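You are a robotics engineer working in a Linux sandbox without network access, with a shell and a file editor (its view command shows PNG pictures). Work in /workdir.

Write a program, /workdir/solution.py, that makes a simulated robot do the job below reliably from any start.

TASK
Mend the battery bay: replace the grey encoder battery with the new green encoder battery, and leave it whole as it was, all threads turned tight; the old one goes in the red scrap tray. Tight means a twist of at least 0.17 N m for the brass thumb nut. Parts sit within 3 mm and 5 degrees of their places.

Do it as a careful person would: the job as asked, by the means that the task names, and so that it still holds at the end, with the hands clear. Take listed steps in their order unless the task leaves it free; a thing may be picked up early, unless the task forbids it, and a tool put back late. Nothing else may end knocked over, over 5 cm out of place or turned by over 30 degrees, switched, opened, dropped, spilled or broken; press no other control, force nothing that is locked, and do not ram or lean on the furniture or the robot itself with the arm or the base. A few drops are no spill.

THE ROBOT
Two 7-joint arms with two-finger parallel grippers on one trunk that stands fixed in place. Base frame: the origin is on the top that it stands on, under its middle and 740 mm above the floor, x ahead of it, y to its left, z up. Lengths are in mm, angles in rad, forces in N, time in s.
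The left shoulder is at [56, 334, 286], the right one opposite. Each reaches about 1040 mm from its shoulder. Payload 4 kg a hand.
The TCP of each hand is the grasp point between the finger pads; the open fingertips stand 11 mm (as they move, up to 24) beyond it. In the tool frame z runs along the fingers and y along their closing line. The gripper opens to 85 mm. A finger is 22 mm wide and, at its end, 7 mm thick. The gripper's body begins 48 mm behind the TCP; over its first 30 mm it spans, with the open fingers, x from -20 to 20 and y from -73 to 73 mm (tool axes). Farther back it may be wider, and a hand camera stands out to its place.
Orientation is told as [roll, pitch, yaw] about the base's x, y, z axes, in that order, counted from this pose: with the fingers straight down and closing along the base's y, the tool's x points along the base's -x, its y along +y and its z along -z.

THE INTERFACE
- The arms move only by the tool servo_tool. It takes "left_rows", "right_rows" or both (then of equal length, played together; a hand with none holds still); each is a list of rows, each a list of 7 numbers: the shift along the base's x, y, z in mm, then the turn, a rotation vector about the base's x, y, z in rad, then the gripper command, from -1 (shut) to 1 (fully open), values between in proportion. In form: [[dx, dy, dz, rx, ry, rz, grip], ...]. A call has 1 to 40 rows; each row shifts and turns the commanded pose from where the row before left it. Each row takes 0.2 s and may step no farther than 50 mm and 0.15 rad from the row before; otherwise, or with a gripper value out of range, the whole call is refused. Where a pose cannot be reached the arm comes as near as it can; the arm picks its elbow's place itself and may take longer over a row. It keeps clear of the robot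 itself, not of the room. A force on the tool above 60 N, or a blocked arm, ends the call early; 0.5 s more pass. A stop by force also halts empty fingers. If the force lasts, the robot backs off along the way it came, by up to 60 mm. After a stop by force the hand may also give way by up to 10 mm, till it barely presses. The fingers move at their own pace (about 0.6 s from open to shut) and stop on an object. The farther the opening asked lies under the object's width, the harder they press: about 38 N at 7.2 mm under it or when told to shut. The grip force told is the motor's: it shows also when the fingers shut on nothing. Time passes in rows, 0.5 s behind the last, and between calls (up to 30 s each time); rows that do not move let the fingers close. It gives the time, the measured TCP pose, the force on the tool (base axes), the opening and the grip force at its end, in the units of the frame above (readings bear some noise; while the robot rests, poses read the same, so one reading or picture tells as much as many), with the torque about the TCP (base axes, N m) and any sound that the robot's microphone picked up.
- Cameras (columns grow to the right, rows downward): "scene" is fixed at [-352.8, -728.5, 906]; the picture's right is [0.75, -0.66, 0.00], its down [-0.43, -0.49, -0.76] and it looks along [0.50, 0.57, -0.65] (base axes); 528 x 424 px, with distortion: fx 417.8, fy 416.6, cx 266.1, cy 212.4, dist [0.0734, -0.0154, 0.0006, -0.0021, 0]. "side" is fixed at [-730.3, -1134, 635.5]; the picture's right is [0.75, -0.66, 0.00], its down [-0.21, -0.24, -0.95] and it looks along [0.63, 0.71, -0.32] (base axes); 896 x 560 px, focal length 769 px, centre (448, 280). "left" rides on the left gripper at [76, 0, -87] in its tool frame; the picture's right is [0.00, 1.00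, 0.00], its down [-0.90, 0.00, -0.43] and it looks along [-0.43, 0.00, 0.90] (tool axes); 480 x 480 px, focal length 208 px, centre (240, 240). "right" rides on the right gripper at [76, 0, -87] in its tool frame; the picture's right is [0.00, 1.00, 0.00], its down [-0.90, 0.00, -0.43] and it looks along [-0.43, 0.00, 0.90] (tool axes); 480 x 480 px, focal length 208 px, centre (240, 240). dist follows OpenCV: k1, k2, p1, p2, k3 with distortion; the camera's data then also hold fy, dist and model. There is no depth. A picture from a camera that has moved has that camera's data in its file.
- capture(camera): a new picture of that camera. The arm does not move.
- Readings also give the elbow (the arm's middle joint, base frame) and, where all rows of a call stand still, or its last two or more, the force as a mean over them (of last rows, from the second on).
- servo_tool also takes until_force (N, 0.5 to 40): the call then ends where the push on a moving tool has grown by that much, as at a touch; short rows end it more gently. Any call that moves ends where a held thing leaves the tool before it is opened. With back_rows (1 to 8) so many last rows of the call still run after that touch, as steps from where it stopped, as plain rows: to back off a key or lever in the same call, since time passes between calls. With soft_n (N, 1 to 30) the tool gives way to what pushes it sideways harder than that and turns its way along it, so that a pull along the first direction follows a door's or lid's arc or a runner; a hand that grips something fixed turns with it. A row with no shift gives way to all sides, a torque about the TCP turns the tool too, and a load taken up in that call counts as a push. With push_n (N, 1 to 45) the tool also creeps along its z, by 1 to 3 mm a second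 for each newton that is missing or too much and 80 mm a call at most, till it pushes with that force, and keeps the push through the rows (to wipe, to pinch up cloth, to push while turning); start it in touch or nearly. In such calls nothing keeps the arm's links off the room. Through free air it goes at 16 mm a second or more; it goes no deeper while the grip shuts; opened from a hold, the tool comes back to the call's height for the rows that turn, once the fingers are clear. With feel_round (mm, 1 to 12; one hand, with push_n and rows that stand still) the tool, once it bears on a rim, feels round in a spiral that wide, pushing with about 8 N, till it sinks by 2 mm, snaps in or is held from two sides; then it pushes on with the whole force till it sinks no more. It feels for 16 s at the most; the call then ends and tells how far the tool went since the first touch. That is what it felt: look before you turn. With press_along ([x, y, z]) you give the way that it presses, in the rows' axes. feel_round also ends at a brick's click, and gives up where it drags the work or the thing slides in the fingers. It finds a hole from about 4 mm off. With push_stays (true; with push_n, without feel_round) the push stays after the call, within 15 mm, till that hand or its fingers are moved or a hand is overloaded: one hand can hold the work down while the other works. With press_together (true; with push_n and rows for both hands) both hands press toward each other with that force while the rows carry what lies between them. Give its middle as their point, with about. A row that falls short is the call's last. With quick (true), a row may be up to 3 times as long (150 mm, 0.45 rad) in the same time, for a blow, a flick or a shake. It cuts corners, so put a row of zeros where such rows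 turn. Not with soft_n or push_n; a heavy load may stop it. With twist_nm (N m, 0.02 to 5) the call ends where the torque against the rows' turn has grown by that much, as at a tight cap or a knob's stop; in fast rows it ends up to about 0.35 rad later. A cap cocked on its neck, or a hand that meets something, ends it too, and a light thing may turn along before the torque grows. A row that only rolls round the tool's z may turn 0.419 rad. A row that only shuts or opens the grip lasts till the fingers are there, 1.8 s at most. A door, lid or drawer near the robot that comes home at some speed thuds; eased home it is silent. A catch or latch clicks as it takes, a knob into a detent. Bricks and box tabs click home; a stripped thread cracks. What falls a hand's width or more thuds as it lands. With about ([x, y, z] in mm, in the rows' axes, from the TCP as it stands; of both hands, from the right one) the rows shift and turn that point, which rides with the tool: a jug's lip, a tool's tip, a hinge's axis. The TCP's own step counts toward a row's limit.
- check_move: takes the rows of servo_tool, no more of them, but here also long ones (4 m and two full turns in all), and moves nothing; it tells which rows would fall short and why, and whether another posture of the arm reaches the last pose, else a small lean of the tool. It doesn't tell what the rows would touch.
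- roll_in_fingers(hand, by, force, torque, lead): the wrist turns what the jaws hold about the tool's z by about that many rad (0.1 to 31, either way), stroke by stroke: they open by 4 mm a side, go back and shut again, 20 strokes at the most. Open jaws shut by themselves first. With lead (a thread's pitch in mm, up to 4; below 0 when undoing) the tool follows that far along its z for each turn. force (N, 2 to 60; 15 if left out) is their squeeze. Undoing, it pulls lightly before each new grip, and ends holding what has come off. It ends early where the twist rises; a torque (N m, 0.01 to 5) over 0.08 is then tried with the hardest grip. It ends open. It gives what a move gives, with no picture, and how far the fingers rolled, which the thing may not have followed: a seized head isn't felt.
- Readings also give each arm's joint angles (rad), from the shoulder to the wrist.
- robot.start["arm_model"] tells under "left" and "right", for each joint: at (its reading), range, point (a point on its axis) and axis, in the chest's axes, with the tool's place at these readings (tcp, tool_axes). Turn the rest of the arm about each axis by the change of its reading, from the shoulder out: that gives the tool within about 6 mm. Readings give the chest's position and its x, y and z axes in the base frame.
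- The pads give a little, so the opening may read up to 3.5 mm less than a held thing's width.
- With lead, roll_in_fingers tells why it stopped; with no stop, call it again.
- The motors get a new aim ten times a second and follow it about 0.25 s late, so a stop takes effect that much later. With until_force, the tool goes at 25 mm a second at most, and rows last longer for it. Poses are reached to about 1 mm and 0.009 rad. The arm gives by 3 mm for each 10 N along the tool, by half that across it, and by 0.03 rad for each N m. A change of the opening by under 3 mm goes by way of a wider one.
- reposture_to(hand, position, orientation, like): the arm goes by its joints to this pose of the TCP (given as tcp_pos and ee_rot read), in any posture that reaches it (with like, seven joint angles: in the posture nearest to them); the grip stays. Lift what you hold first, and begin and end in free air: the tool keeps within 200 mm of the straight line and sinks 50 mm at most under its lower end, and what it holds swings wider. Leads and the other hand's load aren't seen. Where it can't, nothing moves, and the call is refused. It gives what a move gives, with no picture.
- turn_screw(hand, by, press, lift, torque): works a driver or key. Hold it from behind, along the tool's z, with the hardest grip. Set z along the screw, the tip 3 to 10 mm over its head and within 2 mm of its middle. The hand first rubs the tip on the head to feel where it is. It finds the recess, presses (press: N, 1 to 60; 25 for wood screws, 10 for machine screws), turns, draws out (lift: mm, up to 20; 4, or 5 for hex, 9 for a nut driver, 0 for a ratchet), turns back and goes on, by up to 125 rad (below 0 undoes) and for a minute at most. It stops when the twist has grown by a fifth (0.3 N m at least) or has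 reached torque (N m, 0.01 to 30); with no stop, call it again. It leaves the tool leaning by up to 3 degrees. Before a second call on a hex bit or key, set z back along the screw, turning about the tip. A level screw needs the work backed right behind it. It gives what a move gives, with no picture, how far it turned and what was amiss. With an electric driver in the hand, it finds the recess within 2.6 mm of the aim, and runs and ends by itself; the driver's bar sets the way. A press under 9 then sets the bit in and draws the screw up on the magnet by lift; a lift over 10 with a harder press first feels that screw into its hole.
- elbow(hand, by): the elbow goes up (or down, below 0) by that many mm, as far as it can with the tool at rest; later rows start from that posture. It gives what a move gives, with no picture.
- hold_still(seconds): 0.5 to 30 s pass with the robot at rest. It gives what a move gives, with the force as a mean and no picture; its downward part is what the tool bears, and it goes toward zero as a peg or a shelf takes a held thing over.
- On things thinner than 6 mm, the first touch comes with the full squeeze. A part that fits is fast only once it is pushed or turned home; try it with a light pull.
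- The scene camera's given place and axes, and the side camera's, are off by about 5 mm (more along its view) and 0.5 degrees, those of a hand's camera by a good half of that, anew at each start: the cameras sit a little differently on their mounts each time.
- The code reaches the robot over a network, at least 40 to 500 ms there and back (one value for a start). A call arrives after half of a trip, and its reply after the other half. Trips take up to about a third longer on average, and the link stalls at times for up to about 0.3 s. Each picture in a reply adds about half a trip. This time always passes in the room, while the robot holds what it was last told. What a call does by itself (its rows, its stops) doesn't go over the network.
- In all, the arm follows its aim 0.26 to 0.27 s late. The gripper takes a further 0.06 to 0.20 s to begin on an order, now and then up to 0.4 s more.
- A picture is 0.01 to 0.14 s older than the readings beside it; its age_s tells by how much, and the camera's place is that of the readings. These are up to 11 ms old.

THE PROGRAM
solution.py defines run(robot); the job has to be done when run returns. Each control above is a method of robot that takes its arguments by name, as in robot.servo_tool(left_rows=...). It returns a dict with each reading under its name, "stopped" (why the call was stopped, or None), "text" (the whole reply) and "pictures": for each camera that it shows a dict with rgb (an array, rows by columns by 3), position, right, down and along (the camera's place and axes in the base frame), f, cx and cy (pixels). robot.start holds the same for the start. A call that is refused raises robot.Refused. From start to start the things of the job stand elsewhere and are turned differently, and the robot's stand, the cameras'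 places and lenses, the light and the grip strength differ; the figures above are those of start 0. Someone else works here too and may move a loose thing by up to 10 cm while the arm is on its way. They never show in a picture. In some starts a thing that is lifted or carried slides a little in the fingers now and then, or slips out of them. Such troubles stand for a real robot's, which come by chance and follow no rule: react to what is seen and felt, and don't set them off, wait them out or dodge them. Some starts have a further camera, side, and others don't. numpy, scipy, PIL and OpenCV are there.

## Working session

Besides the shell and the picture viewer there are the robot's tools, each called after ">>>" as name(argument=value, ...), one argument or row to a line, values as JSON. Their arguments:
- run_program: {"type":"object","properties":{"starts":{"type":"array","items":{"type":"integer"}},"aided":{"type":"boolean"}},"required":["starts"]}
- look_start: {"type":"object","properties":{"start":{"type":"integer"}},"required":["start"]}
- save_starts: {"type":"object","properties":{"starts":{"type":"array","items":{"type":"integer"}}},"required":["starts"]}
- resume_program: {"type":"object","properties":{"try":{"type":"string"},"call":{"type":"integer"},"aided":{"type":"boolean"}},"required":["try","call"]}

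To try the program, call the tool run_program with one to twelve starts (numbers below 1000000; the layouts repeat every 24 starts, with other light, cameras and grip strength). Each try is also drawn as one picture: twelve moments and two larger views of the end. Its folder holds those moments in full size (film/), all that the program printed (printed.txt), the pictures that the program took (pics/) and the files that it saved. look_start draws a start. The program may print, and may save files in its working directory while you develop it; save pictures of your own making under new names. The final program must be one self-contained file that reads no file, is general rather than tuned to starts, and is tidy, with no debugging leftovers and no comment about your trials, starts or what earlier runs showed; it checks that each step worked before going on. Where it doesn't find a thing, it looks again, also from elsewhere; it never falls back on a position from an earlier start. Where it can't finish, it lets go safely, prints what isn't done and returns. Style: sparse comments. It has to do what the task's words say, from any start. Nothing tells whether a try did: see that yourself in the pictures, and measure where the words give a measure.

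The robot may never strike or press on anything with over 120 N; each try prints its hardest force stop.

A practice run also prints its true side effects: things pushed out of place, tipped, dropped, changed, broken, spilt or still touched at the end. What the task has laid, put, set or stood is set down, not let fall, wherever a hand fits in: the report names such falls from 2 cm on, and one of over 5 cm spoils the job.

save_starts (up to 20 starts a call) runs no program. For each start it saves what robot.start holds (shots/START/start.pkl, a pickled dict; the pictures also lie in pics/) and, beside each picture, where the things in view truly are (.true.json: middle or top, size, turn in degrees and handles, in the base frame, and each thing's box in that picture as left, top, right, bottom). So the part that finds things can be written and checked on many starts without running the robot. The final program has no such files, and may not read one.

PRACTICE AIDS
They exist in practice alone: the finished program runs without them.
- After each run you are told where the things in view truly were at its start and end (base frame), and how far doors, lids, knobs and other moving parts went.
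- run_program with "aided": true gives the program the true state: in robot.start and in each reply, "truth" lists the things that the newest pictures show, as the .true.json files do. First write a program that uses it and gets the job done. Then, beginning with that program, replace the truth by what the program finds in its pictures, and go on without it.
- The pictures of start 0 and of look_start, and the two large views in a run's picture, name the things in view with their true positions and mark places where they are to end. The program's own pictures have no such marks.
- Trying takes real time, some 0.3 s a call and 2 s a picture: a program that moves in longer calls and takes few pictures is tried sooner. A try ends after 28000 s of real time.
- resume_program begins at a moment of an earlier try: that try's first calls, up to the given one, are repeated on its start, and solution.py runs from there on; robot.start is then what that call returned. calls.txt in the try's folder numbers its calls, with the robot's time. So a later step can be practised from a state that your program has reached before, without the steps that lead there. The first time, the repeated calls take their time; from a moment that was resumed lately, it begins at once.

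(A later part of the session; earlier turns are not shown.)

```bash
cd /workdir/dev; cat p2_see.py
```

```text
# ---------------------------------------------------------------- seeing

HUES = {"brass": (46, 22, 0.2), "green": (130, 36, 0.13), "red": (2, 16, 0.3), "blue": (222, 22, 0.3)}
BEARINGS = ring(1, 0, 36)[:, :2]
OUTLINE_INSET_PX = 0.6
FAIR, GOOD = 0.42, 0.75


class Match(NamedTuple):
    score: float
    agreement: float
    pose: np.ndarray


NO_MATCH = Match(0.0, 0.0, None)


def best_match(matches):
    return max([NO_MATCH, *matches], key=lambda match: match.score)


def extent(pixels):
    """How far a shape reaches toward each bearing in the picture."""
    return (pixels @ BEARINGS.T).max(0)


def sample(image, pixels):
    return map_coordinates(image, [pixels[..., 1], pixels[..., 0]], order=1)


class View:
    """A white-balanced picture with its camera; mount corrects the camera's given place and axes."""

    def __init__(self, picture, mount):
        self.focal, self.centre = picture["f"], np.array([picture["cx"], picture["cy"]])
        self.given_eye = np.array(picture["position"], float)
        self.given_axes = np.array([picture["right"], picture["down"], picture["along"]], float)
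        self.remount(mount)
        rgb = picture["rgb"].astype(np.float32)
        some = rgb[::4, ::4].reshape(-1, 3)
        low, high = np.percentile(some.min(1), [70, 94])
        white = np.maximum(np.median(some[(some.min(1) >= low) & (some.min(1) <= high)], 0), 1)
        self.rgb = np.minimum(rgb / white, 250 / white.max())
        self.grey = self.rgb.mean(2)
        fine = cv2.resize(cv2.GaussianBlur(self.rgb, (0, 0), 0.7), None, fx=2, fy=2)
        self.hsv = cv2.split(cv2.cvtColor(fine, cv2.COLOR_RGB2HSV))

    def remount(self, mount):
        self.eye = self.given_eye + mount[:3] @ self.given_axes
        self.axes = Rotation.from_rotvec(mount[3:], degrees=True).as_matrix() @ self.given_axes

    def project(self, points):
        q = (np.asarray(points) - self.eye) @ self.axes.T
        return q[..., :2] / np.maximum(q[..., 2:], 1) * self.focal + self.centre

    def level_point(self, pixel, z):
        ray = np.append((pixel - self.centre) / self.focal, 1) @ self.axes
        return self.eye + ray * (z - self.eye[2]) / min(ray[2], -1e-3)

    def mask(self, colour):
        """Where the colour is, at twice the picture's size, cut at half its local strength."""
        hue, saturation, value = self.hsv
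        if colour == "black":
            around = cv2.morphologyEx(value, cv2.MORPH_CLOSE, np.ones((71, 71), np.uint8))
            found = (value < 0.55 * around) & (saturation * value < 0.07)
        else:
            middle, spread, least = HUES[colour]
            chroma = saturation * value * (abs(wrap(hue - middle)) < spread)
            peak = cv2.dilate(chroma, np.ones((7, 7), np.uint8))
            found = (chroma > 0.45 * peak) & (saturation > least) & (chroma > 0.07)
        return cv2.morphologyEx(found.astype(np.uint8), cv2.MORPH_OPEN, np.ones((3, 3), np.uint8))

    def blobs(self, colour):
        mask = cv2.morphologyEx(self.mask(colour), cv2.MORPH_CLOSE, np.ones((5, 5), np.uint8))
        contours = cv2.findContours(mask, cv2.RETR_EXTERNAL, cv2.CHAIN_APPROX_NONE)[0]
        return [c[:, 0] / 2 - 0.25 for c in contours if cv2.contourArea(c) > 100]

    def slopes(self, blur):
        level = cv2.GaussianBlur(np.log(self.grey + 0.15), (0, 0), blur)
        return [cv2.Sobel(level, cv2.CV_32F, *order) * blur / 8 for order in ((1, 0), (0, 1))]

    def edge_pixels(self, edges, poses):
        """Pixels and normals of a model's edges, for one pose or a stack of them."""
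        pixels = self.project(apply(poses, edges[:, :3]))
        along = self.project(apply(poses, edges[:, :3] + edges[:, 3:])) - pixels
        return pixels, along[..., ::-1] * [1, -1] / (norm(along, axis=-1, keepdims=True) + 1e-9)


def blob_middle(blob):
    return (blob.min(0) + blob.max(0)) / 2


def outline_error(view, thing, pose, reach):
    return extent(view.project(apply(pose, thing.outline))) - OUTLINE_INSET_PX - reach


def fit_outline(view, thing, blob, pose_of, spread):
    """Fit a thing's outline to a blob; gives the pose and the share of the outline that agrees."""
    reach = extent(blob)
    fit = least_squares(lambda x: np.r_[outline_error(view, thing, pose_of(*x), reach), x / spread],
                        np.zeros(len(spread)), loss="soft_l1")
    fit = least_squares(lambda x: np.r_[outline_error(view, thing, pose_of(*x), reach), x / spread],
                        fit.x, loss="cauchy", f_scale=0.6)
    return pose_of(*fit.x), np.exp(-(fit.fun[:len(reach)] / 1.8) ** 2).mean()


def edge_scores(view, edges, poses, blur=1.5):
    pixels, normals = view.edge_pixels(edges, np.array(poses))
    gx, gy = (sample(g, pixels) for g in view.slopes(blur))
    across = abs(gx * normals[..., 0] + gy * normals[..., 1])
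    along = abs(gx * normals[..., 1] - gy * normals[..., 0])
    return ((across - along) / (np.hypot(gx, gy) + 0.04)).mean(-1)


def fit_edges(view, edges, pose_of, spread, start=None):
    """Pull a model's edges onto the picture's; gives the pose and the share of them that agrees."""
    x = np.zeros(len(spread)) if start is None else np.array(start, float)
    gx, gy = view.slopes(0.8)
    for span in (4.0, 2.5, 2.5):
        pixels, normals = view.edge_pixels(edges, pose_of(*x))
        steps = np.arange(-span, span + 0.1, 0.25)
        probes = pixels[:, None] + steps[:, None] * normals[:, None]
        strength = abs(sample(gx, probes) * normals[:, :1] + sample(gy, probes) * normals[:, 1:])
        strength = cv2.GaussianBlur(strength, (7, 1), 1.5)
        offset = steps[strength.argmax(1)]
        clear = (strength.max(1) > 0.015) & (abs(offset) < span)
        found = pixels + offset[:, None] * normals

        def error(x):
            miss = ((view.edge_pixels(edges, pose_of(*x))[0] - found) * normals).sum(1)
            return np.r_[miss[clear], x / spread]

        fit = least_squares(error, x, loss="cauchy", f_scale=0.5)
        x = fit.x
    return pose_of(*x), (abs(fit.fun[:-len(x)]) < 1.0).sum() / len(edges)


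def sight_coloured(view, thing, allowed, floor):
    """Every fair match of a coloured thing that stands upright on a floor."""
    for blob in view.blobs(thing.hue):
        place = view.level_point(blob_middle(blob), floor + thing.half[2])
        if not allowed(place):
            continue
        guess = min((frame(place, yaw) for yaw in ([0] if isinstance(thing, Nut) else range(0, 180, 15))),
                    key=lambda pose: outline_error(view, thing, pose, extent(blob)).std())
        spread = [50, 50, 0.01 if isinstance(thing, Nut) else 90]
        pose, agreement = fit_outline(view, thing, blob, lambda *x: slid(guess, *x), spread)
        if agreement > FAIR:
            yield Match(agreement, agreement, pose)


def sight_cover(view, cover, allowed, floor):
    for blob in view.blobs("black"):
        place = view.level_point(blob_middle(blob), cover.resting(UPRIGHT, floor)[2, 3])
        size = np.ptp(blob, axis=0).max() * ((place - view.eye) @ view.axes[2]) / view.focal
        if not (allowed(place) and 20 < size < 60):
            continue
        guesses = level_poses(place, 3, 1.5, range(0, 180, 3))
        guess = guesses[edge_scores(view, cover.edges, guesses).argmax()]
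        pose, agreement = fit_edges(view, cover.edges, lambda *x: slid(guess, *x), [20, 20, 20])
        if agreement > FAIR:
            yield Match(agreement, agreement, pose)


def sight_upright(view, thing, allowed, floor=0.0):
    if isinstance(thing, Cover):
        return best_match(sight_cover(view, thing, allowed, floor))
    return best_match(sight_coloured(view, thing, allowed, floor) if thing.hue else [])


def levels(rgb):
    return np.log(np.asarray(rgb, np.float32) + 0.15)


def relief(rgb):
    """The slopes of a picture's three colours, with faint and strong edges counting nearly alike."""
    smooth = cv2.GaussianBlur(levels(rgb), (0, 0), 1.0)
    slopes = cv2.merge([cv2.Sobel(smooth, cv2.CV_32F, *order) for order in ((1, 0), (0, 1))])
    return slopes / (norm(slopes, axis=2, keepdims=True) + 1.3)


def likeness(rgb, colour):
    own = levels(colour)
    miss = levels(rgb) - own
    return np.exp(-(miss.mean(2) / 0.5) ** 4 - (miss.std(2) / (0.06 + 0.5 * own.std())) ** 2)


class Patch:
    """A square of a view, laid out level above a floor, in which a thing is sought by drawing it."""

    def __init__(self, view, thing, floor, span, cell):
        self.eye, self.thing, self.floor, self.cell = view.eye, thing, floor, cell
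        self.middle = floor.place + [0, 0, thing.half[2]]
        slant = min(norm((self.middle - self.eye)[:2]) / (self.eye[2] - self.middle[2]), 1.5)
        self.margin = int((norm(thing.corners(), axis=1).max() + 15 * slant) / cell) + 5
        size = self.margin + int(span / cell)
        y, x = np.mgrid[-size:size + 1, -size:size + 1] * cell
        points = np.dstack([x, y, 0 * x]) + self.middle
        self.places = points[self.margin:-self.margin, self.margin:-self.margin].reshape(-1, 3)
        rgb = cv2.remap(view.rgb, view.project(points).astype(np.float32), None, cv2.INTER_LINEAR,
                        borderValue=floor.colour)
        bare = 0.4 * likeness(rgb, floor.colour) + 0.3
        self.features = np.dstack([relief(rgb)] + [likeness(rgb, 0.85 * np.array(colour)) - bare
                                                   for _, colour in thing.parts])

    def draw(self, pose):
        """The thing's colours at a pose, and where each of its parts shows."""
        size, parts = 2 * self.margin + 1, self.thing.parts
        paint = np.tile(np.float32(self.floor.colour), (3 * size, 3 * size, 1))
        shows = np.zeros((3 * size, 3 * size, len(parts)), np.float32)
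        level = apply(inv(pose), self.eye)[2]
        for i in np.argsort([min(level - points[:, 2].min(), points[:, 2].max() - level) for points, _ in parts]):
            rays, colour = apply(pose, parts[i][0]) - self.eye, parts[i][1]
            flat = self.eye + rays * (self.middle[2] - self.eye[2]) / rays[:, 2:] - self.middle
            pixels = np.int32(16 * (3 * (flat[:, :2] / self.cell + self.margin) + 1))
            cv2.fillConvexPoly(shows, cv2.convexHull(pixels), np.eye(4)[i].tolist(), shift=4)
            cv2.fillConvexPoly(paint, cv2.convexHull(pixels), [0.6 * c for c in colour], shift=4)
            cv2.fillConvexPoly(paint, cv2.convexHull(pixels[rays[:, 2] > rays[:, 2].max() - 1.5]), colour, shift=4)
        return [cv2.resize(image, (size, size), interpolation=cv2.INTER_AREA) for image in (paint, shows)]

    def compare(self, pose, allowed=True):
        """The best match among the shifts of a pose that the patch has room for."""
        paint, shows = self.draw(pose)
        edges, areas = relief(paint), 0.075 * self.cell * shows
        full = (edges ** 2).sum() + 0.7 * areas.sum() + 1
        found = cv2.matchTemplate(self.features, np.dstack([edges, areas]), cv2.TM_CCORR).ravel() * allowed
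        i = found.argmax()
        return Match(found[i] / np.sqrt(full), found[i] / full / 0.75, shifted(pose, self.places[i] - self.middle))

    def rough_match(self, attitude, period, allowed):
        pose = self.thing.resting(shifted(attitude, self.middle), self.floor.place[2])
        return best_match(self.compare(slid(pose, 0, 0, yaw), allowed) for yaw in range(0, period, 12))


def refined(view, thing, pose, floor):
    patch, pose = Patch(view, thing, floor, 0, 1.0), thing.resting(pose, floor.place[2])
    fit = minimize(lambda x: -patch.compare(slid(pose, *x)).score, np.zeros(3), method="Nelder-Mead",
                   options={"initial_simplex": np.eye(4, 3) * [1.5, 1.5, 4], "xatol": 0.2, "fatol": 1})
    return patch.compare(slid(pose, *fit.x))


def label_sense(view, pose):
    """Positive where the label's lighter upper line lies toward the battery's y axis."""
    x, y = np.meshgrid(np.arange(-15, 15.1, 0.5), np.arange(-7.25, 7.3, 0.5))
    patch = sample(view.grey, view.project(apply(pose, np.dstack([x, y, np.full_like(x, Battery.half[2])]))))
    paper = np.median(patch[:, abs(x[0]) > 12], axis=1)[:, None]
    ink = np.clip(0.96 - patch / np.maximum(paper, 1e-3), 0, 1) * (abs(x) < 11)
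    return -(ink * np.sign(y)).sum() / (ink.sum() + 5)


def sight_bay(views):
    """The bay's frame from its two nuts: x along the studs, y away from the robot."""
    nut = Nut("nut", 1)
    for view in views:
        places = []
        for blob in view.blobs("brass"):
            place = view.level_point(blob_middle(blob), nut.seat[2, 3])
            if on_bench(place) and abs(outline_error(view, nut, frame(place), extent(blob))).mean() < 2:
                places.append(place * [1, 1, 0])
        blue = view.mask("blue").astype(np.float32)
        for a, b in itertools.permutations(places, 2):
            if a[1] > b[1] and abs(norm(a - b) - STUD_SPACING) < 9:
                bay = frame((a + b) / 2, np.degrees(np.arctan2(b[1] - a[1], b[0] - a[0])))
                if sample(blue, 2 * view.project(apply(bay, rectangle_edges(160, 100, 5)[:, :3]))).mean() > 0.2:
                    return bay
    return None


def calibrate(views, bay, nuts):
    """Solve the camera's mount and the bay's frame together from several views of the seated nuts."""
    sightings = []
    for view in views:
        reaches = [extent(blob) for blob in view.blobs("brass")]
        for nut in nuts if reaches else []:
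            errors = [outline_error(view, nut, bay @ nut.seat, reach) for reach in reaches]
            best = np.argmin([abs(error).mean() for error in errors])
            if abs(errors[best]).mean() < 22 and abs(errors[best].mean()) < 2.5:
                sightings.append((view, nut, reaches[best]))
    if len(sightings) < 6:
        raise Setback("the thumb nuts were not seen well enough")

    def error(x):
        for view in views:
            view.remount(x[:6])
        pose = slid(bay, *x[6:9])
        misses = [outline_error(view, nut, pose @ nut.seat, reach) + x[9] for view, nut, reach in sightings]
        return np.r_[np.concatenate(misses), x[:3] / 10, x[3:6] * 2]

    fit = least_squares(error, np.zeros(10), loss="soft_l1")
    fit = least_squares(error, fit.x, loss="cauchy", f_scale=0.4)
    if np.median(abs(error(fit.x))) > 0.7:
        raise Setback("the views of the thumb nuts do not agree")
    return fit.x[:6], slid(bay, *fit.x[6:9])


def sight_leaflet(views):
    """Find the leaning plane on which the views show the same print."""
    prints = []
    for view in views:
        detail = cv2.GaussianBlur(view.grey, (0, 0), 1.2) - cv2.GaussianBlur(view.grey, (0, 0), 5)
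        detail[int(view.centre[1]) + 15:] = 0
        prints.append(np.tanh(detail / 0.06))
    ys = np.arange(-360, 361, 4.0)
    grid = np.dstack(np.meshgrid([0.0], ys, np.arange(10, 230, 5.0))).reshape(len(ys), 3, -1).swapaxes(1, 2)

    def match(x, yaw):
        points = apply(Leaflet(x, 0, yaw).foot, grid)
        seen = [sample(image, view.project(points)) for image, view in zip(prints, views)]
        return sum(a * b for a, b in itertools.combinations(seen, 2)).mean(1)

    x, yaw = max(itertools.product(range(140, 330, 4), range(-12, 13, 2)), key=lambda c: match(*c).sum())
    x, yaw = max(itertools.product(x + np.arange(-3, 4), yaw + np.arange(-2, 2.1, 0.5)), key=lambda c: match(*c).sum())
    columns = match(x, yaw)
    window = np.convolve(np.clip(columns, -0.05, 0.1), np.ones(101), "same")
    return Leaflet(x, ys[window > 0.98 * window.max()].mean(), yaw)
```

```bash
cd /workdir/dev; cat p3_arm.py
```

```text
# ---------------------------------------------------------------- the arms

UPPER_ARM, FOREARM, HAND_LENGTH = 420.8, 314.3, 310.0
ELBOW_LIMIT_X = 180.0
STILL = [0.0] * 6


def steps_between(a, b, step):
    count = int(np.ceil(max(distance(a, b) / step, angle(a, b) / 8, 1)))
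    return [np.r_[b[:3, 3] - a[:3, 3], turn_between(a, b)] / count] * count


def rolls(by, step=11.3):
    count = int(np.ceil(max(abs(by) / step, 1)))
    return [[0, 0, 0, 0, 0, np.radians(by) / count]] * count


class Arm:
    def __init__(self, robot, name):
        self.robot, self.name = robot, name
        self.side = 1 if name == "left" else -1
        foot = robot.start["arm_model"][name]["point"][0]
        self.shoulder = np.add(robot.start["chest position"], [foot[0], foot[1], 0])
        self.mount = np.zeros(6)
        self.bay = None
        self.opening = 85.0
        self.load = None
        self.grasp = None
        self.read(robot.start)

    def read(self, reply):
        self.pose = frame(reply[self.name + "_tcp_pos"], *np.degrees(reply[self.name + "_ee_rot"])[::-1]) @ DOWN
        self.force, self.torque, self.width, self.joints = (
            np.array(reply[f"{self.name}_{key}"]) for key in ("ft_force", "torque", "grip_width", "joint angles"))
        self.stopped, self.text = reply["stopped"], reply["text"]
        if self.load and self.width < self.opening + 2:
            lost, self.load = self.load, None
            lost.lose()
            raise Setback(f"the {lost.name} slipped out of the fingers")

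    def mirrored(self, x, y, z, yaw):
        """An upright pose, given for the left arm, as this arm takes it."""
        return upright((x, self.side * y, z), self.side * yaw)

    def posture(self, hands):
        """Joint angles for a stack of poses with the elbow right above the arm's line, and which are in reach."""
        wrist = hands[:, :3, 3] - HAND_LENGTH * hands[:, :3, 2] - self.shoulder
        bearing = np.arctan2(wrist[:, 1], wrist[:, 0])
        cosine = ((wrist ** 2).sum(1) - UPPER_ARM ** 2 - FOREARM ** 2) / (2 * UPPER_ARM * FOREARM)
        bend = np.arccos(np.clip(cosine, -1, 1))
        stoop = (np.arctan2(norm(wrist[:, :2], axis=1), wrist[:, 2])
                 - np.arctan2(FOREARM * np.sin(bend), UPPER_ARM + FOREARM * np.cos(bend)))
        rest = Rotation.from_euler("ZY", np.c_[bearing, stoop + bend]).inv().as_matrix() @ hands[:, :3, :3]
        forward, sideways = rest[:, 0, 2], rest[:, 1, 2]
        swivel = np.arctan2(sideways, forward) * (forward > 0.2)
        rest = Rotation.from_euler("Z", -swivel[:, None]).as_matrix() @ rest
        flex, roll = np.arctan2(rest[:, 0, 2], rest[:, 2, 2]), np.arctan2(-rest[:, 1, 0], -rest[:, 1, 1])
        joints = np.c_[-self.side * bearing, stoop, 0 * bend, bend, self.side * swivel, flex, self.side * roll]
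        # A hand that leans sideways on a straight wrist throws the elbow out.
        steady = (forward > 0.2) | (abs(sideways) < 0.15)
        clear = self.shoulder[0] + UPPER_ARM * np.sin(stoop) * np.cos(bearing) < ELBOW_LIMIT_X
        return joints, (abs(bend - 1.4) < 1.05) & (abs(flex) < 1.95) & (abs(roll) < 2.92) & steady & clear

    def strain(self, hand):
        """A cost for postures near a joint's limit or with the wrist straight."""
        bend, _, flex, roll = self.posture(hand[None])[0][0, 3:]
        return 30 * max(bend - 2.2, 0) + 2 * max(abs(roll) - 1.8, 0) + 12 * max(0.35 - flex, 0)

    def neutral(self, place):
        """The heading at which the last joint is in the middle of its range."""
        return np.degrees(np.arctan2(self.shoulder[1] - place[1], self.shoulder[0] - place[0]))

    def turning(self, place, start, end):
        """Upright poses at a place that lead from one pose's heading to another's, the way that the wrist allows."""
        offsets = []
        for hand in (start, end):
            neutral = self.neutral(backed(hand, HAND_LENGTH)[:3, 3])
            offsets.append(np.clip(wrap(heading(hand) - neutral) + wrap(neutral - self.neutral(place)), -145, 145))
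        return np.array([upright(place, self.neutral(place) + offset)
                         for offset in np.linspace(*offsets, 2 + int(np.ptp(offsets) / 15))])

    def servo(self, rows, **options):
        grip = float(np.clip(self.opening / 42.5 - 1, -1, 1))
        for first in range(0, len(rows), 40):
            batch = [[*map(float, row), grip] for row in rows[first:first + 40]]
            self.read(self.robot.servo_tool(**{self.name + "_rows": batch}, **options))
            if self.stopped:
                return

    def grip(self, opening):
        if opening != self.opening:
            self.opening = opening
            self.servo([STILL])

    def move(self, goal, tolerance=3.0, step=30.0, **options):
        """Go straight to a pose through free air."""
        for _ in range(3):
            if distance(self.pose, goal) < tolerance and angle(self.pose, goal) < 0.6 * tolerance:
                return
            self.servo(steps_between(self.pose, goal, step), **options)
            if self.stopped and "left the tool" not in self.stopped:
                raise Setback(f"the {self.name} hand met something")
            if not self.stopped and distance(self.pose, goal) > 15:
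                break
        if distance(self.pose, goal) > tolerance + 3 or angle(self.pose, goal) > 4:
            raise Setback(f"the {self.name} hand fell short of its goal")

    def touch(self, goal, force=3.5, step=1.5):
        """Go slowly toward a pose; tells whether something was met."""
        self.servo(steps_between(self.pose, goal, step), until_force=force)
        return bool(self.stopped)

    def swing(self, goal):
        """Go to a pose by the joints, which also brings the elbow back above the arm's line."""
        orientation = Rotation.from_matrix((goal @ DOWN)[:3, :3]).as_euler("xyz")
        self.read(self.robot.reposture_to(hand=self.name, position=goal[:3, 3].tolist(),
                                          orientation=orientation.tolist(),
                                          like=self.posture(goal[None])[0][0].tolist()))
        if self.stopped or distance(self.pose, goal) > 10:
            raise Setback(f"the {self.name} arm was held up")

    def glide(self, goal, tolerance=3.0):
        """Go straight to a pose, leaning in stages so that the elbow cannot stray far."""
        way = between(self.pose, goal)
        for stage in np.array_split(way, 1 + int(abs(lean(goal) - lean(self.pose)) / 10)):
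            self.move(stage[-1], tolerance)
            if abs(self.joints[2]) > 0.25:
                self.swing(stage[-1])

    def look(self):
        return View(self.robot.capture(camera=self.name)["pictures"][self.name], self.mount)


# ---------------------------------------------------------------- planning

FINGER_ROOM = 13.0
CAMERA_POST = [((0, 0, 0), (0, 0, 48), 55), ((0, 0, 0), (0, 0, 90), 42), ((-8, 0, 105), (-145, 0, 720), 22)]
CAMERA_BRACKET = (frame((-13, 0, 96.5)), np.array([90.0, 29.0, 11.5]))
BAY_PLATE, BAY_HOUSING = (88.0, 58.0, 5.0), (73.0, 42.0, 50.0)
BAY_LEVELS = (0.0, 5.0, 50.0, 77.0, 94.0)
BAY_PARTS = [((0, 0, 0), BAY_HOUSING)] + [((s * STUD_SPACING / 2, 0, z), half) for s in (-1, 1)
                                          for z, half in ((63.5, (7, 7, 13.5)), (86, (3, 3, 8.5)))]


def crowding(gap, wanted):
    return 12 * np.maximum(0, 1 - gap / wanted) ** 2


class Cell:
    """What is known of the surroundings, and where a hand fits among them."""

    def __init__(self, arms, things):
        self.arms, self.things = arms, things
        self.bay = None
        self.leaflet = None
        self.tried = []
        self.rods = list(CAMERA_POST)
        for arm in arms:
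            foot = arm.shoulder * [1, 1, 0]
            self.rods += [(foot, arm.shoulder + [0, 0, 150], 51), (foot - [45, 0, 0], foot + [-45, 0, 85], 38),
                          (arm.shoulder - [0, 0, 50], arm.shoulder + [0, 0, 50], 62)]

    def hubs(self):
        """Places above the bench with room for the hand to turn."""
        return [np.array([x, y, TRAVEL_Z]) for x, y in (self.bay[:2, 3], (BENCH_MIDDLE, -140), (BENCH_MIDDLE, 140))]

    def gap(self, points, ignored):
        """How far points are from everything but the bench top and one thing."""
        boxes = [CAMERA_BRACKET] + [(self.bay @ frame(place), half) for place, half in BAY_PARTS]
        boxes += [(thing.pose @ pose, half) for thing in self.things if thing is not ignored and thing.pose is not None
                  for pose, half in thing.boxes()]
        gaps = [box_gap(points, *box) for box in boxes] + [rod_gap(points, *rod) for rod in self.rods]
        gaps += [BENCH_DEPTH - points[..., 0], box_gap(points, self.leaflet.pose, self.leaflet.half) - 6]
        return np.min(gaps, 0)

    def floor(self, place, ignored):
        """What a thing at that place would lie on."""
        tops = [(self.bay, BAY_PLATE, BLUE), (self.bay, BAY_HOUSING, BLUE)]
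        for thing in self.things:
            if thing is not ignored and thing.pose is not None and thing.deck:
                tops.append((raised(thing.pose, thing.deck[0]), *thing.deck[1:]))
        z, colour = max([(0.0, BENCH)] + [(pose[2, 3] + half[2], colour) for pose, half, colour in tops
                                          if box_gap(np.r_[place[:2], pose[2, 3]], pose, half) <= 0])
        return Floor(np.r_[place[:2], z], colour)

    def in_sight(self, view, places, thing):
        """Which of the places could hold the thing and are open to a view."""
        pixels = view.project(places) - view.centre
        seen = (abs(pixels) < view.centre - 12).all(1) & (pixels[:, 1] < 12 + np.maximum(abs(pixels[:, 0]) - 130, 0) / 2)
        seen &= on_bench(places) & (norm(places - view.eye, axis=1) < 420)
        rays = places[seen] + np.linspace(0, 0.9, 10)[:, None, None] ** 2 * (view.eye - places[seen])
        seen[seen] = self.gap(rays, thing).min(0) > 2
        return seen

    def search(self, view, thing, near=None):
        """The best match of a thing that may lie any way up, near a pose or anywhere."""
        if near is None:
            floors = [Floor(np.array([x, y, 0.0]), BENCH) for x in range(-10, 360, 120) for y in range(-360, 361, 120)]
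            decks = [other.pose for other in self.things if other.deck and other.pose is not None]
            floors += [self.floor(pose[:3, 3], thing) for pose in (self.bay, *decks)]
        else:
            floors = [self.floor(near[:3, 3], thing)]
        rough = []
        for floor in floors:
            patch = Patch(view, thing, floor, 64 if near is None else 24, 2.0)
            allowed = self.in_sight(view, patch.places, thing)
            if allowed.any():
                rough += [patch.rough_match(*attitude, allowed) for attitude in thing.attitudes]
        rough = sorted((match for match in rough if match.agreement > FAIR), key=lambda match: -match.score)
        return best_match(refined(view, thing, match.pose, self.floor(match.pose[:3, 3], thing)) for match in rough[:8])

    def room(self, arm, way, opening, thing=None, grasp=None):
        """The least room about the hand, and about what it holds, along a stack of poses."""
        if not arm.posture(way)[1].all():
            return -np.inf
        balls = hand_balls(opening)
        if grasp:
            balls = np.vstack([balls, np.insert(apply(inv(grasp.hand), thing.corners()), 3, 0, axis=1)])
        return (self.gap(apply(way, balls[:, :3]), thing) - balls[:, 3]).min()

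    def route(self, arm, start, goal):
        """A way between two hovering poses: a turn on the spot and the stops that follow it."""
        hubs, routes = self.hubs(), []
        for first, *others in [*zip([start[:3, 3], goal[:3, 3], *hubs]), *itertools.permutations(hubs, 2)]:
            turn = arm.turning(first, start, goal)
            stops = [arm.turning(place, goal, goal)[0] for place in others] + [goal]
            way = np.vstack([between(start, turn[0]), turn, *map(between, [turn[-1], *stops], stops)])
            room = self.room(arm, way, arm.width, arm.load, arm.load and arm.grasp)
            if room > 6:
                return turn, stops
            routes.append((room, turn, stops))
        return max(routes[2:], key=lambda route: route[0])[1:]

    def access_cost(self, arm, hand, thing, grasp):
        """The cost of opening the fingers at a pose and carrying the thing between there and a hub."""
        hover, least = hovering(hand), np.inf
        for way, opening, held in ((hand[None], grasp.width + FINGER_ROOM, None),
                                   (between(hand, hover), grasp.width + FINGER_ROOM, None),
                                   (between(backed(hand, 35), hover), grasp.width, grasp)):
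            least = min(least, self.room(arm, way, opening, thing, held))
            if least < 1:
                return np.inf
        failures = sum(distance(hand, other) < 12 and angle(hand, other) < 10 for other in self.tried)
        for hub in sorted(self.hubs(), key=lambda hub: norm(hub - hover[:3, 3])):
            room = self.room(arm, between(hover, arm.turning(hub, hover, hover)[0]), grasp.width, thing, grasp)
            if room > min(least, 7) - 1:
                return crowding(min(least, room), 18) + arm.strain(hand) + 6 * failures
        return np.inf

    def choose_target(self, arm, thing, grasp, hand, targets):
        """The cheapest of the targets for a thing so held, as (cost, pose)."""
        hands = targets.poses @ grasp.hand
        costs = targets.costs + lean(hands) / 6 + abs(wrap(heading(hands) - heading(hand))) / 60
        usable = np.flatnonzero((lean(hands) < targets.lean + 5) & (abs(hands[:, 2, 1]) < 0.2) & arm.posture(hands)[1])
        best = np.inf, None
        for i in usable[np.argsort(costs[usable])][:300]:
            if costs[i] > best[0] - 0.5:
                break
            cost = costs[i] + self.access_cost(arm, hands[i], thing, grasp)
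            if cost < best[0] and targets.taken_again:
                plain = thing.plain_grasp(arm.side)
                settled = frame(targets.poses[i, :3, 3], heading(targets.poses[i]))
                cost += self.access_cost(arm, settled @ plain.hand, thing, plain)
            if cost < best[0]:
                best = cost, targets.poses[i]
        return best

    def choose_grasp(self, thing, targets, active):
        """The arm and grasp that take the thing to one of the targets most easily, or None."""
        picks = [(grasp.cost + 10 * (arm is not active) + self.access_cost(arm, thing.pose @ grasp.hand, thing, grasp),
                  arm, grasp) for arm in self.arms for grasp in thing.grasps()]
        plans = []
        for cost, arm, grasp in sorted(picks, key=lambda pick: pick[0]):
            if cost == np.inf or len(plans) == 4:
                break
            onward = self.choose_target(arm, thing, grasp, thing.pose @ grasp.hand, targets)[0]
            if onward < np.inf:
                plans.append((cost + onward, arm, grasp))
        return min(plans, key=lambda plan: plan[0])[1:] if plans else None

    def spots(self, thing, attitudes):
        """Free places on the bench for a thing, near the bay and well apart from the rest."""
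        poses = level_poses(thing.resting(self.bay)[:3, 3], 288, 16, heading(self.bay) + np.arange(0, 180, 30))
        poses = poses[abs(poses[:, 0, 3] - BENCH_DEPTH / 2) < BENCH_DEPTH / 2 - 20]
        points = apply(poses, thing.corners())
        gaps = np.minimum(self.gap(points, thing), box_gap(points, self.bay, BAY_PLATE) + 4).min(1)
        costs = crowding(gaps, 40) + norm(poses[:, :3, 3] - self.bay[:3, 3], axis=1) / 40
        poses, costs = poses[gaps > 12] @ inv(thing.resting(UPRIGHT)), costs[gaps > 12]
        ways = [(frame(yaw=yaw) @ thing.resting(attitude), cost) for attitude, cost in attitudes for yaw in (0, 180)]
        poses, costs = np.vstack([poses @ way for way, _ in ways]), np.hstack([costs + cost for _, cost in ways])
        # A thing on its side should face across the bench's middle, where the hand has room to lean.
        facing = poses[:, 0, 2] * np.sign(BENCH_MIDDLE - poses[:, 0, 3])
        return Targets(poses, costs - 20 * facing ** 3, 45, taken_again=True)
```

```bash
cd /workdir/dev; cat p4_job.py
```

```text
# ---------------------------------------------------------------- the job

STATIONS = [(150, 740, 400, 0), (180, 520, 410, -45), (215, 330, 420, -90), (165, 120, 340, 180)]
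OVERVIEWS = [(150, -90, 280, 180), (110, 0, 280, 150), (120, -150, 300, 130)]
THREAD_TURNS = 6.0
NUT_OPEN, NUT_LIGHT, NUT_HARD = 34.0, 19.0, 13.0

# Ways to lay a thing down, with their costs; from a tipped one it settles on its base.
LAYINGS = [[(UPRIGHT, 0)],
           [(frame(roll=tip), 0) for tip in (-30, 30)] + [(frame(pitch=tip), 0) for tip in (-30, 30)],
           [(frame(roll=sense * roll), roll / 4) for sense in (-1, 1) for roll in (90, 105)],
           [(ON_END, 0), (inv(ON_END), 0)],
           [(UPSIDE_DOWN, 0)]]


class Job:
    def __init__(self, robot):
        self.troubles = (Setback, robot.Refused)
        self.arms = [Arm(robot, "right"), Arm(robot, "left")]
        self.arm = None
        self.aim = None
        self.stations = {}
        self.nuts = [Nut("right thumb nut", 1), Nut("left thumb nut", -1)]
        self.cover, self.tray = Cover("cover"), Tray("scrap tray")
        self.old, self.new = Battery("grey battery", GREY), Battery("green battery", GREEN, "green")
        self.cell = Cell(self.arms, [*self.nuts, self.cover, self.old, self.new, self.tray])
        for thing in (*self.nuts, self.cover, self.old):
            thing.seated = True

    def steps(self):
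        return ([(f"find the bay with the {arm.name} hand", self.survey, arm) for arm in self.arms]
                + [(f"find the {thing.name}", self.locate, thing) for thing in (self.new, self.tray)]
                + [(f"take off the {nut.name}", self.remove_nut, nut) for nut in self.nuts]
                + [("take off the cover", self.take_off, self.cover),
                   ("put the grey battery in the scrap tray", self.scrap, self.old),
                   ("fit the green battery", self.fit_battery, self.new),
                   ("refit the cover", self.fit_cover, self.cover)]
                + [(f"refit and tighten the {nut.name}", self.fit_nut, nut) for nut in self.nuts]
                + [("check the scrap tray", self.check_scrap, self.old)])

    def persist(self, step, subject):
        self.cell.tried.clear()
        for _ in range(10):
            self.aim = None
            try:
                return step(subject)
            except self.troubles as trouble:
                print(f"Setback: {trouble}")
                if self.aim is not None:
                    self.cell.tried.append(self.aim)
                self.draw_back()
        raise Failure("too many setbacks")

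    def draw_back(self):
        with suppress(*self.troubles):
            self.arm.move(hovering(self.arm.pose), step=10)

    # ------------------------------------------------------------ getting about

    def walk(self, arm, last):
        """Swing an arm from station to station between its resting place and the bench."""
        stations = [arm.mirrored(*station) for station in STATIONS]
        if arm not in self.stations:
            x, y = arm.pose[:2, 3]
            arm.move(upright((min(x - 30, 260), y, 400), heading(arm.pose)), tolerance=8)
            self.stations[arm] = int(np.argmin([distance(arm.pose, station) for station in stations]))
            arm.swing(stations[self.stations[arm]])
        while self.stations[arm] != last:
            self.stations[arm] += 1 if last > self.stations[arm] else -1
            arm.swing(stations[self.stations[arm]])

    def rest(self, arm):
        if arm is self.arm and self.cell.leaflet:
            self.travel(arm.mirrored(*STATIONS[-1]))
        self.walk(arm, 0)

    def use(self, arm):
        if arm is not self.arm:
            self.rest(self.arms[arm is self.arms[0]])
            self.arm = arm
        self.walk(arm, len(STATIONS) - 1)
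        if arm.bay is not None:
            self.cell.bay = arm.bay
            for thing in self.cell.things:
                if thing.seated:
                    thing.pose = arm.bay @ thing.seat

    def travel(self, goal):
        """Go to a hovering pose, making the turn on the spot wherever there is room for it."""
        arm = self.arm
        start = hovering(arm.pose)
        arm.move(start, step=20)
        if distance(start, goal) < 12 and angle(start, goal) < 12 and abs(arm.joints[2]) < 0.25:
            return arm.move(goal)
        turn, stops = self.cell.route(arm, start, goal)
        arm.glide(turn[0], tolerance=5)
        if len(turn) > 2:
            arm.swing(turn[-1])
        for stop in stops:
            arm.glide(stop)

    # ------------------------------------------------------------ looking

    def survey(self, arm):
        self.use(arm)
        views = [arm.look()]
        for overview in OVERVIEWS:
            arm.move(arm.mirrored(*overview))
            views.append(arm.look())
            bay = sight_bay(views[::-1])
            if bay is not None:
                break
        else:
            raise Setback("the battery bay was not seen")
        x, y = bay[0, 3], bay[1, 3] * arm.side
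        for go, *where in ((arm.move, x, y, 160, 180), (arm.swing, x, y - 30, 150, 90), (arm.move, x + 10, y, 150, 0)):
            go(arm.mirrored(*where))
            views.append(arm.look())
        arm.mount, arm.bay = calibrate(views[1:], bay, self.nuts)
        views[0].remount(arm.mount)
        self.cell.leaflet = sight_leaflet(views[:-2])
        self.use(arm)
        for view in views:
            self.notice(view)

    def sight(self, thing, view):
        """The best match of a thing in a view; one that has fallen may lie any way up, and on top of others."""
        twins = [other.pose for other in self.cell.things
                 if other is not thing and type(other) is type(thing) and other.pose is not None]

        def allowed(place):
            return (on_bench(place) and not self.cell.leaflet.hides(view.eye, place)
                    and all(norm(twin[:3, 3] - place) > 18 for twin in twins))

        floors = [thing.seat[2, 3] - thing.resting(UPRIGHT)[2, 3]] if thing.seated else [0.0]
        if thing is self.cover and thing.fallen:
            floors = BAY_LEVELS
        match = best_match(sight_upright(view, thing, allowed, floor) for floor in floors)
        if thing.parts and not thing.seated and (thing.fallen or not thing.hue):
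            drawn = self.cell.search(view, thing, thing.pose)
            if drawn.agreement > FAIR and (match.pose is None or drawn.pose[2, 2] < 0.9
                                           or distance(drawn.pose, match.pose) > 3.5):
                match = drawn
        pose = match.pose
        if pose is not None and thing.pose is not None:
            pose = thing.like(pose, thing.pose)
        if thing is self.new and match.agreement > GOOD and pose[2, 2] > 0.9 and label_sense(view, pose) < -0.06:
            pose = slid(pose, 0, 0, 180)
        return match._replace(pose=pose)

    def notice(self, view):
        """Keep track of the things that lie about; tells whether one of them has been moved."""
        moved = False
        for thing in (self.new, self.tray):
            if not thing.seated and not thing.fallen and thing is not self.arm.load:
                match = self.sight(thing, view)
                if match.agreement > GOOD:
                    moved |= thing.pose is None or distance(match.pose, thing.pose) > 10
                    thing.pose = match.pose
        return moved

    def confirm(self, thing):
        """Look again at a loose thing that the hand is above."""
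        before = thing.pose
        thing.pose = self.sight(thing, self.arm.look()).pose
        if thing.pose is None or distance(before, thing.pose) > 7 or angle(before, thing.pose) > 12:
            raise Setback(f"the {thing.name} is not where it was")

    def look_round(self):
        """Views of the bench, first from where the hand is."""
        x = self.cell.bay[0, 3]
        for arm in sorted(self.arms, key=lambda arm: arm is not self.arm):
            self.use(arm)
            yield arm.look()
            lookouts = [arm.mirrored(*lookout) for lookout in (
                (x, -120, 170, 90), (x, 0, 170, 90), (x, 0, 200, 180), (x, -150, 200, 180), (x, -150, 200, 0),
                (x, 0, 200, 0), (30, -160, 170, 90), (x + 60, -250, 200, 90))]
            while lookouts:
                lookouts.sort(key=lambda lookout: distance(arm.pose, lookout) + angle(arm.pose, lookout))
                lookout = lookouts.pop(0)
                if self.cell.room(arm, lookout[None], 85) > 10:
                    self.travel(lookout)
                    yield arm.look()

    def locate(self, thing):
        """Look round for a thing whose place is not known."""
        if thing.pose is not None:
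            return
        best = NO_MATCH
        for view in self.look_round():
            best = max(best, self.sight(thing, view), key=lambda match: match.agreement)
            if best.agreement > GOOD:
                break
        if best.agreement < GOOD and thing.parts and not thing.fallen:
            thing.lose()
            raise Setback(f"the {thing.name} was not seen standing on the bench")
        if best.pose is None:
            raise Failure(f"the {thing.name} is nowhere to be seen")
        thing.pose = best.pose

    # ------------------------------------------------------------ handling

    def descend(self, hand):
        """Bring the open fingers down round a thing."""
        self.arm.move(backed(hand, 24), tolerance=2.0, step=20)
        if not self.arm.touch(hand, force=6, step=3):
            self.arm.move(hand, tolerance=0.9)
        elif distance(self.arm.pose, hand) > 6:
            raise Setback("the fingers met something on their way down")

    def take(self, thing, arm, grasp):
        self.use(arm)
        self.aim = thing.pose @ grasp.hand
        arm.grip(grasp.width + FINGER_ROOM)
        self.travel(hovering(self.aim))
        if not thing.seated:
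            self.confirm(thing)
            arm.move(backed(thing.pose @ grasp.hand, 40), step=20)
            self.confirm(thing)
        self.descend(thing.pose @ grasp.hand)
        miss = (inv(thing.pose @ grasp.hand) @ arm.pose)[:3, 3] * [1, 0, 1]
        arm.grip(grasp.width - 10)
        if abs(arm.width - grasp.width) > 4:
            arm.grip(grasp.width + FINGER_ROOM)
            raise Setback(f"the fingers did not get the {thing.name}")
        self.lift(thing, grasp._replace(hand=grasp.hand @ frame(miss)))

    def lift(self, thing, grasp):
        arm, seated = self.arm, thing.seated
        arm.load, arm.grasp, thing.seated = thing, grasp, False
        if seated and arm.touch(raised(arm.pose, thing.entry), force=25, step=3):
            raise Setback(f"the {thing.name} did not come free")
        arm.move(hovering(arm.pose), step=20)

    def pick(self, thing, targets):
        """Get hold of the thing in a way that suits one of the targets; tells whether there is such a way."""
        arm = self.arm
        if arm.load is thing:
            return self.cell.choose_target(arm, thing, arm.grasp, arm.pose, targets)[1] is not None
        self.locate(thing)
        plan = self.cell.choose_grasp(thing, targets, arm)
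        if plan:
            self.take(thing, *plan)
        return plan is not None

    def release(self):
        arm = self.arm
        arm.load.pose, arm.load = arm.pose @ inv(arm.grasp.hand), None
        arm.grip(arm.grasp.width + FINGER_ROOM)

    def carry(self, targets):
        """Carry the load to above one of the targets, and give that one."""
        arm = self.arm
        target = self.cell.choose_target(arm, arm.load, arm.grasp, arm.pose, targets)[1]
        if target is None:
            raise Setback(f"there is no room to put the {arm.load.name} down")
        self.aim = target @ arm.grasp.hand
        self.travel(hovering(self.aim))
        return target

    def set_down(self, targets):
        arm, thing = self.arm, self.arm.load
        target = self.carry(targets)
        hand = target @ arm.grasp.hand
        if self.notice(arm.look()):
            raise Setback("something on the bench has been moved")
        arm.move(backed(hand, 36), step=20)
        if not arm.touch(backed(hand, -8), step=2) or distance(arm.pose, hand) > 14:
            raise Setback(f"the {thing.name} did not come down where it should")
        self.release()
        thing.pose = target
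        arm.move(hovering(hand), step=20)
        thing.pose = self.sight(thing, arm.look()).pose

    def lay_aside(self, thing):
        """Put a thing on a free spot, as nearly upright as a grasp allows."""
        for attitudes in LAYINGS:
            spots = self.cell.spots(thing, attitudes)
            if self.pick(thing, spots):
                return self.set_down(spots)
            if not thing.fallen:
                break
        raise Failure(f"no hand fits round the {thing.name}")

    def take_off(self, thing):
        self.lay_aside(thing)
        self.locate(thing)

    def fetch(self, thing, targets):
        """Pick a thing up for the targets, first laying it down in a better way if need be."""
        for _ in range(4):
            if self.pick(thing, targets):
                return
            self.lay_aside(thing)
            self.cell.tried.append(self.aim)
        raise Setback(f"the {thing.name} still lies awkwardly")

    def seats(self, thing, yaws):
        return Targets(np.array([self.cell.bay @ thing.seat @ frame(yaw=yaw) for yaw in yaws]), np.zeros(len(yaws)), 0)

    def insert(self, targets, short=0.0):
        """Lower the load into its seat, feeling for it where it catches, until it is that short of home."""
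        arm, thing = self.arm, self.arm.load
        hand = self.carry(targets) @ arm.grasp.hand
        arm.move(raised(hand, thing.entry), tolerance=0.8, step=10)
        arm.touch(raised(hand, short - 4), force=4)
        for attempt in range(5):
            if attempt:
                arm.servo([STILL] * 3, push_n=8, feel_round=4)
            if arm.pose[2, 3] < hand[2, 3] + short + 2 or (thing is self.new and "heard: snap" in arm.text):
                return
        self.lay_aside(thing)
        raise Setback(f"the {thing.name} did not go in and needs a new grip")

    # ------------------------------------------------------------ the thumb nuts

    def stroke(self, nut, sense, squeeze, step=11.3, **options):
        """Take a new grip on a nut on its stud and give it half a turn; sense 1 undoes it."""
        arm = self.arm
        middle = upright(nut.pose[:3, 3] + [0, 0, nut.grip_depth + nut.rise], 90 * arm.side)
        arm.grip(NUT_OPEN)
        if distance(arm.pose, middle) > 12 or abs(arm.joints[2]) > 0.9:
            self.travel(hovering(middle))
            self.descend(middle)
        arm.servo(rolls(-90 * sense - wrap(heading(arm.pose) - heading(middle))))
        arm.move(slid(middle, 0, 0, -90 * sense), tolerance=1.2)
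        arm.grip(squeeze)
        if abs(arm.width - 2 * nut.half[0]) > 3.5:
            if arm.width < squeeze + 1:
                nut.lose()
            arm.grip(NUT_OPEN)
            raise Setback(f"the fingers did not get the {nut.name}")
        arm.servo(rolls(180 * sense, step), **options)
        nut.rise = np.clip(nut.rise + sense * PITCH / 2, 0, THREAD_TURNS * PITCH)

    def remove_nut(self, nut):
        arm = self.arm
        for count in range(24 if nut.seated else 0):
            self.stroke(nut, 1, NUT_LIGHT if count else NUT_HARD, twist_nm=0.8)
            if count >= 2 * THREAD_TURNS and not arm.touch(raised(arm.pose, 5), force=6, step=1):
                self.lift(nut, nut.plain_grasp(arm.side))
                break
        if nut.seated:
            raise Failure(f"the {nut.name} does not come off")
        self.take_off(nut)

    def start_nut(self, nut):
        self.fetch(nut, self.seats(nut, range(0, 360, 30)))
        arm = self.arm
        yaw = 90 * arm.side - heading(self.cell.bay @ nut.seat @ arm.grasp.hand)
        self.insert(self.seats(nut, [yaw]), short=THREAD_TURNS * PITCH)
        arm.servo(rolls(90) + rolls(-180), push_n=4)
        arm.load, nut.seated, nut.pose, nut.rise = None, True, self.cell.bay @ nut.seat, THREAD_TURNS * PITCH

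    def fit_nut(self, nut):
        if not nut.seated:
            self.start_nut(nut)
        arm = self.arm
        for count in range(20):
            self.stroke(nut, -1, NUT_LIGHT, 11.3 if nut.rise > PITCH else 7, twist_nm=0.12,
                        **({"push_n": 4} if count < 2 else {}))
            if arm.stopped and nut.rise < 2 * PITCH and self.tighten():
                if self.standing_proud(nut) < 2.5:
                    return self.draw_back()
                break
        self.remove_nut(nut)
        raise Setback(f"the {nut.name} did not run down tight")

    def standing_proud(self, nut):
        """Feel how far a nut's top is above where it belongs."""
        arm = self.arm
        top = upright(nut.pose[:3, 3] + [0, 0, nut.half[2] + fingertip(8)], heading(arm.pose))
        arm.move(raised(top, 10), tolerance=2, step=10)
        arm.grip(8)
        arm.touch(raised(top, -3), force=3, step=1)
        proud = arm.pose[2, 3] - top[2, 3]
        arm.move(raised(top, 10), step=10)
        return proud

    def tighten(self):
        """Turn the gripped nut on in small steps until it takes the twist asked for."""
        arm, twists = self.arm, [0.0] * 3
        arm.grip(NUT_HARD)
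        while np.mean(twists[-3:]) < TIGHT_NM and wrap(heading(arm.pose) - 90 * arm.side) > -110:
            arm.servo(rolls(-2.0))
            twists.append(arm.torque[2])
        arm.grip(NUT_OPEN)
        return np.mean(twists[-3:]) >= TIGHT_NM

    # ------------------------------------------------------------ the batteries and the cover

    def in_tray(self, battery):
        self.locate(self.tray)
        middle = self.cell.floor(self.tray.pose[:3, 3], battery).place
        poses = frame(middle, heading(self.tray.pose)) @ level_poses((0, 0, 0), 12, 12, range(0, 360, 30))
        poses = np.vstack([poses @ battery.resting(attitude)
                           for attitude in (UPRIGHT, ON_SIDE, inv(ON_SIDE), ON_END, inv(ON_END), UPSIDE_DOWN)])
        return Targets(poses, norm(poses[:, :3, 3] - middle, axis=1) / 2 - 5 * (poses[:, 2, 2] - 1), 45)

    def scrapped(self, battery):
        return battery.pose is not None and (abs(inv(self.tray.pose) @ battery.pose)[:3, 3] < [42, 37, 22]).all()

    def scrap(self, battery):
        self.fetch(battery, self.in_tray(battery))
        self.set_down(self.in_tray(battery))
        self.locate(battery)
        if not self.scrapped(battery):
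            raise Setback(f"the {battery.name} is not in the scrap tray")

    def check_scrap(self, battery):
        for view in self.look_round() if self.scrapped(battery) else []:
            if self.cell.in_sight(view, battery.pose[None, :3, 3] + [0, 0, 12], battery)[0]:
                self.notice(view)
                battery.pose = self.sight(battery, view).pose
                self.locate(battery)
                break
        if not self.scrapped(battery):
            self.scrap(battery)

    def leave_seated(self, thing):
        self.release()
        seat = self.cell.bay @ thing.seat
        thing.seated, thing.pose = True, seat
        self.arm.move(raised(hovering(self.arm.pose), 15), step=10)
        seen = self.sight(thing, self.arm.look()).pose
        if seen is None or distance(seen, seat) > 4 or angle(thing.like(seen, seat), seat) > 5:
            thing.lose()
            raise Setback(f"the {thing.name} is not in its place")

    def fit_battery(self, battery):
        self.fetch(battery, self.seats(battery, [0]))
        self.insert(self.seats(battery, [0]))
        self.arm.servo([STILL] * 6, push_n=18)
        self.leave_seated(battery)

    def fit_cover(self, cover):
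        self.fetch(cover, self.seats(cover, [0, 180]))
        self.insert(self.seats(cover, [0, 180]))
        self.leave_seated(cover)

    def finish(self):
        """Put down whatever is still held and take the hands away."""
        arm = self.arm
        with suppress(Failure, *self.troubles):
            if arm.load:
                self.lay_aside(arm.load)
        with suppress(*self.troubles):
            if arm.load:
                arm.touch(at_height(arm.pose, 20), step=4)
                self.release()
            self.rest(arm)


def run(robot):
    job = Job(robot)
    steps = job.steps()
    try:
        while steps:
            job.persist(*steps[0][1:])
            steps.pop(0)
        print("The battery bay is mended.")
    except Failure as failure:
        print(f"Stopped: {failure}. Not done: {'; '.join(step[0] for step in steps)}.")
    job.finish()
```

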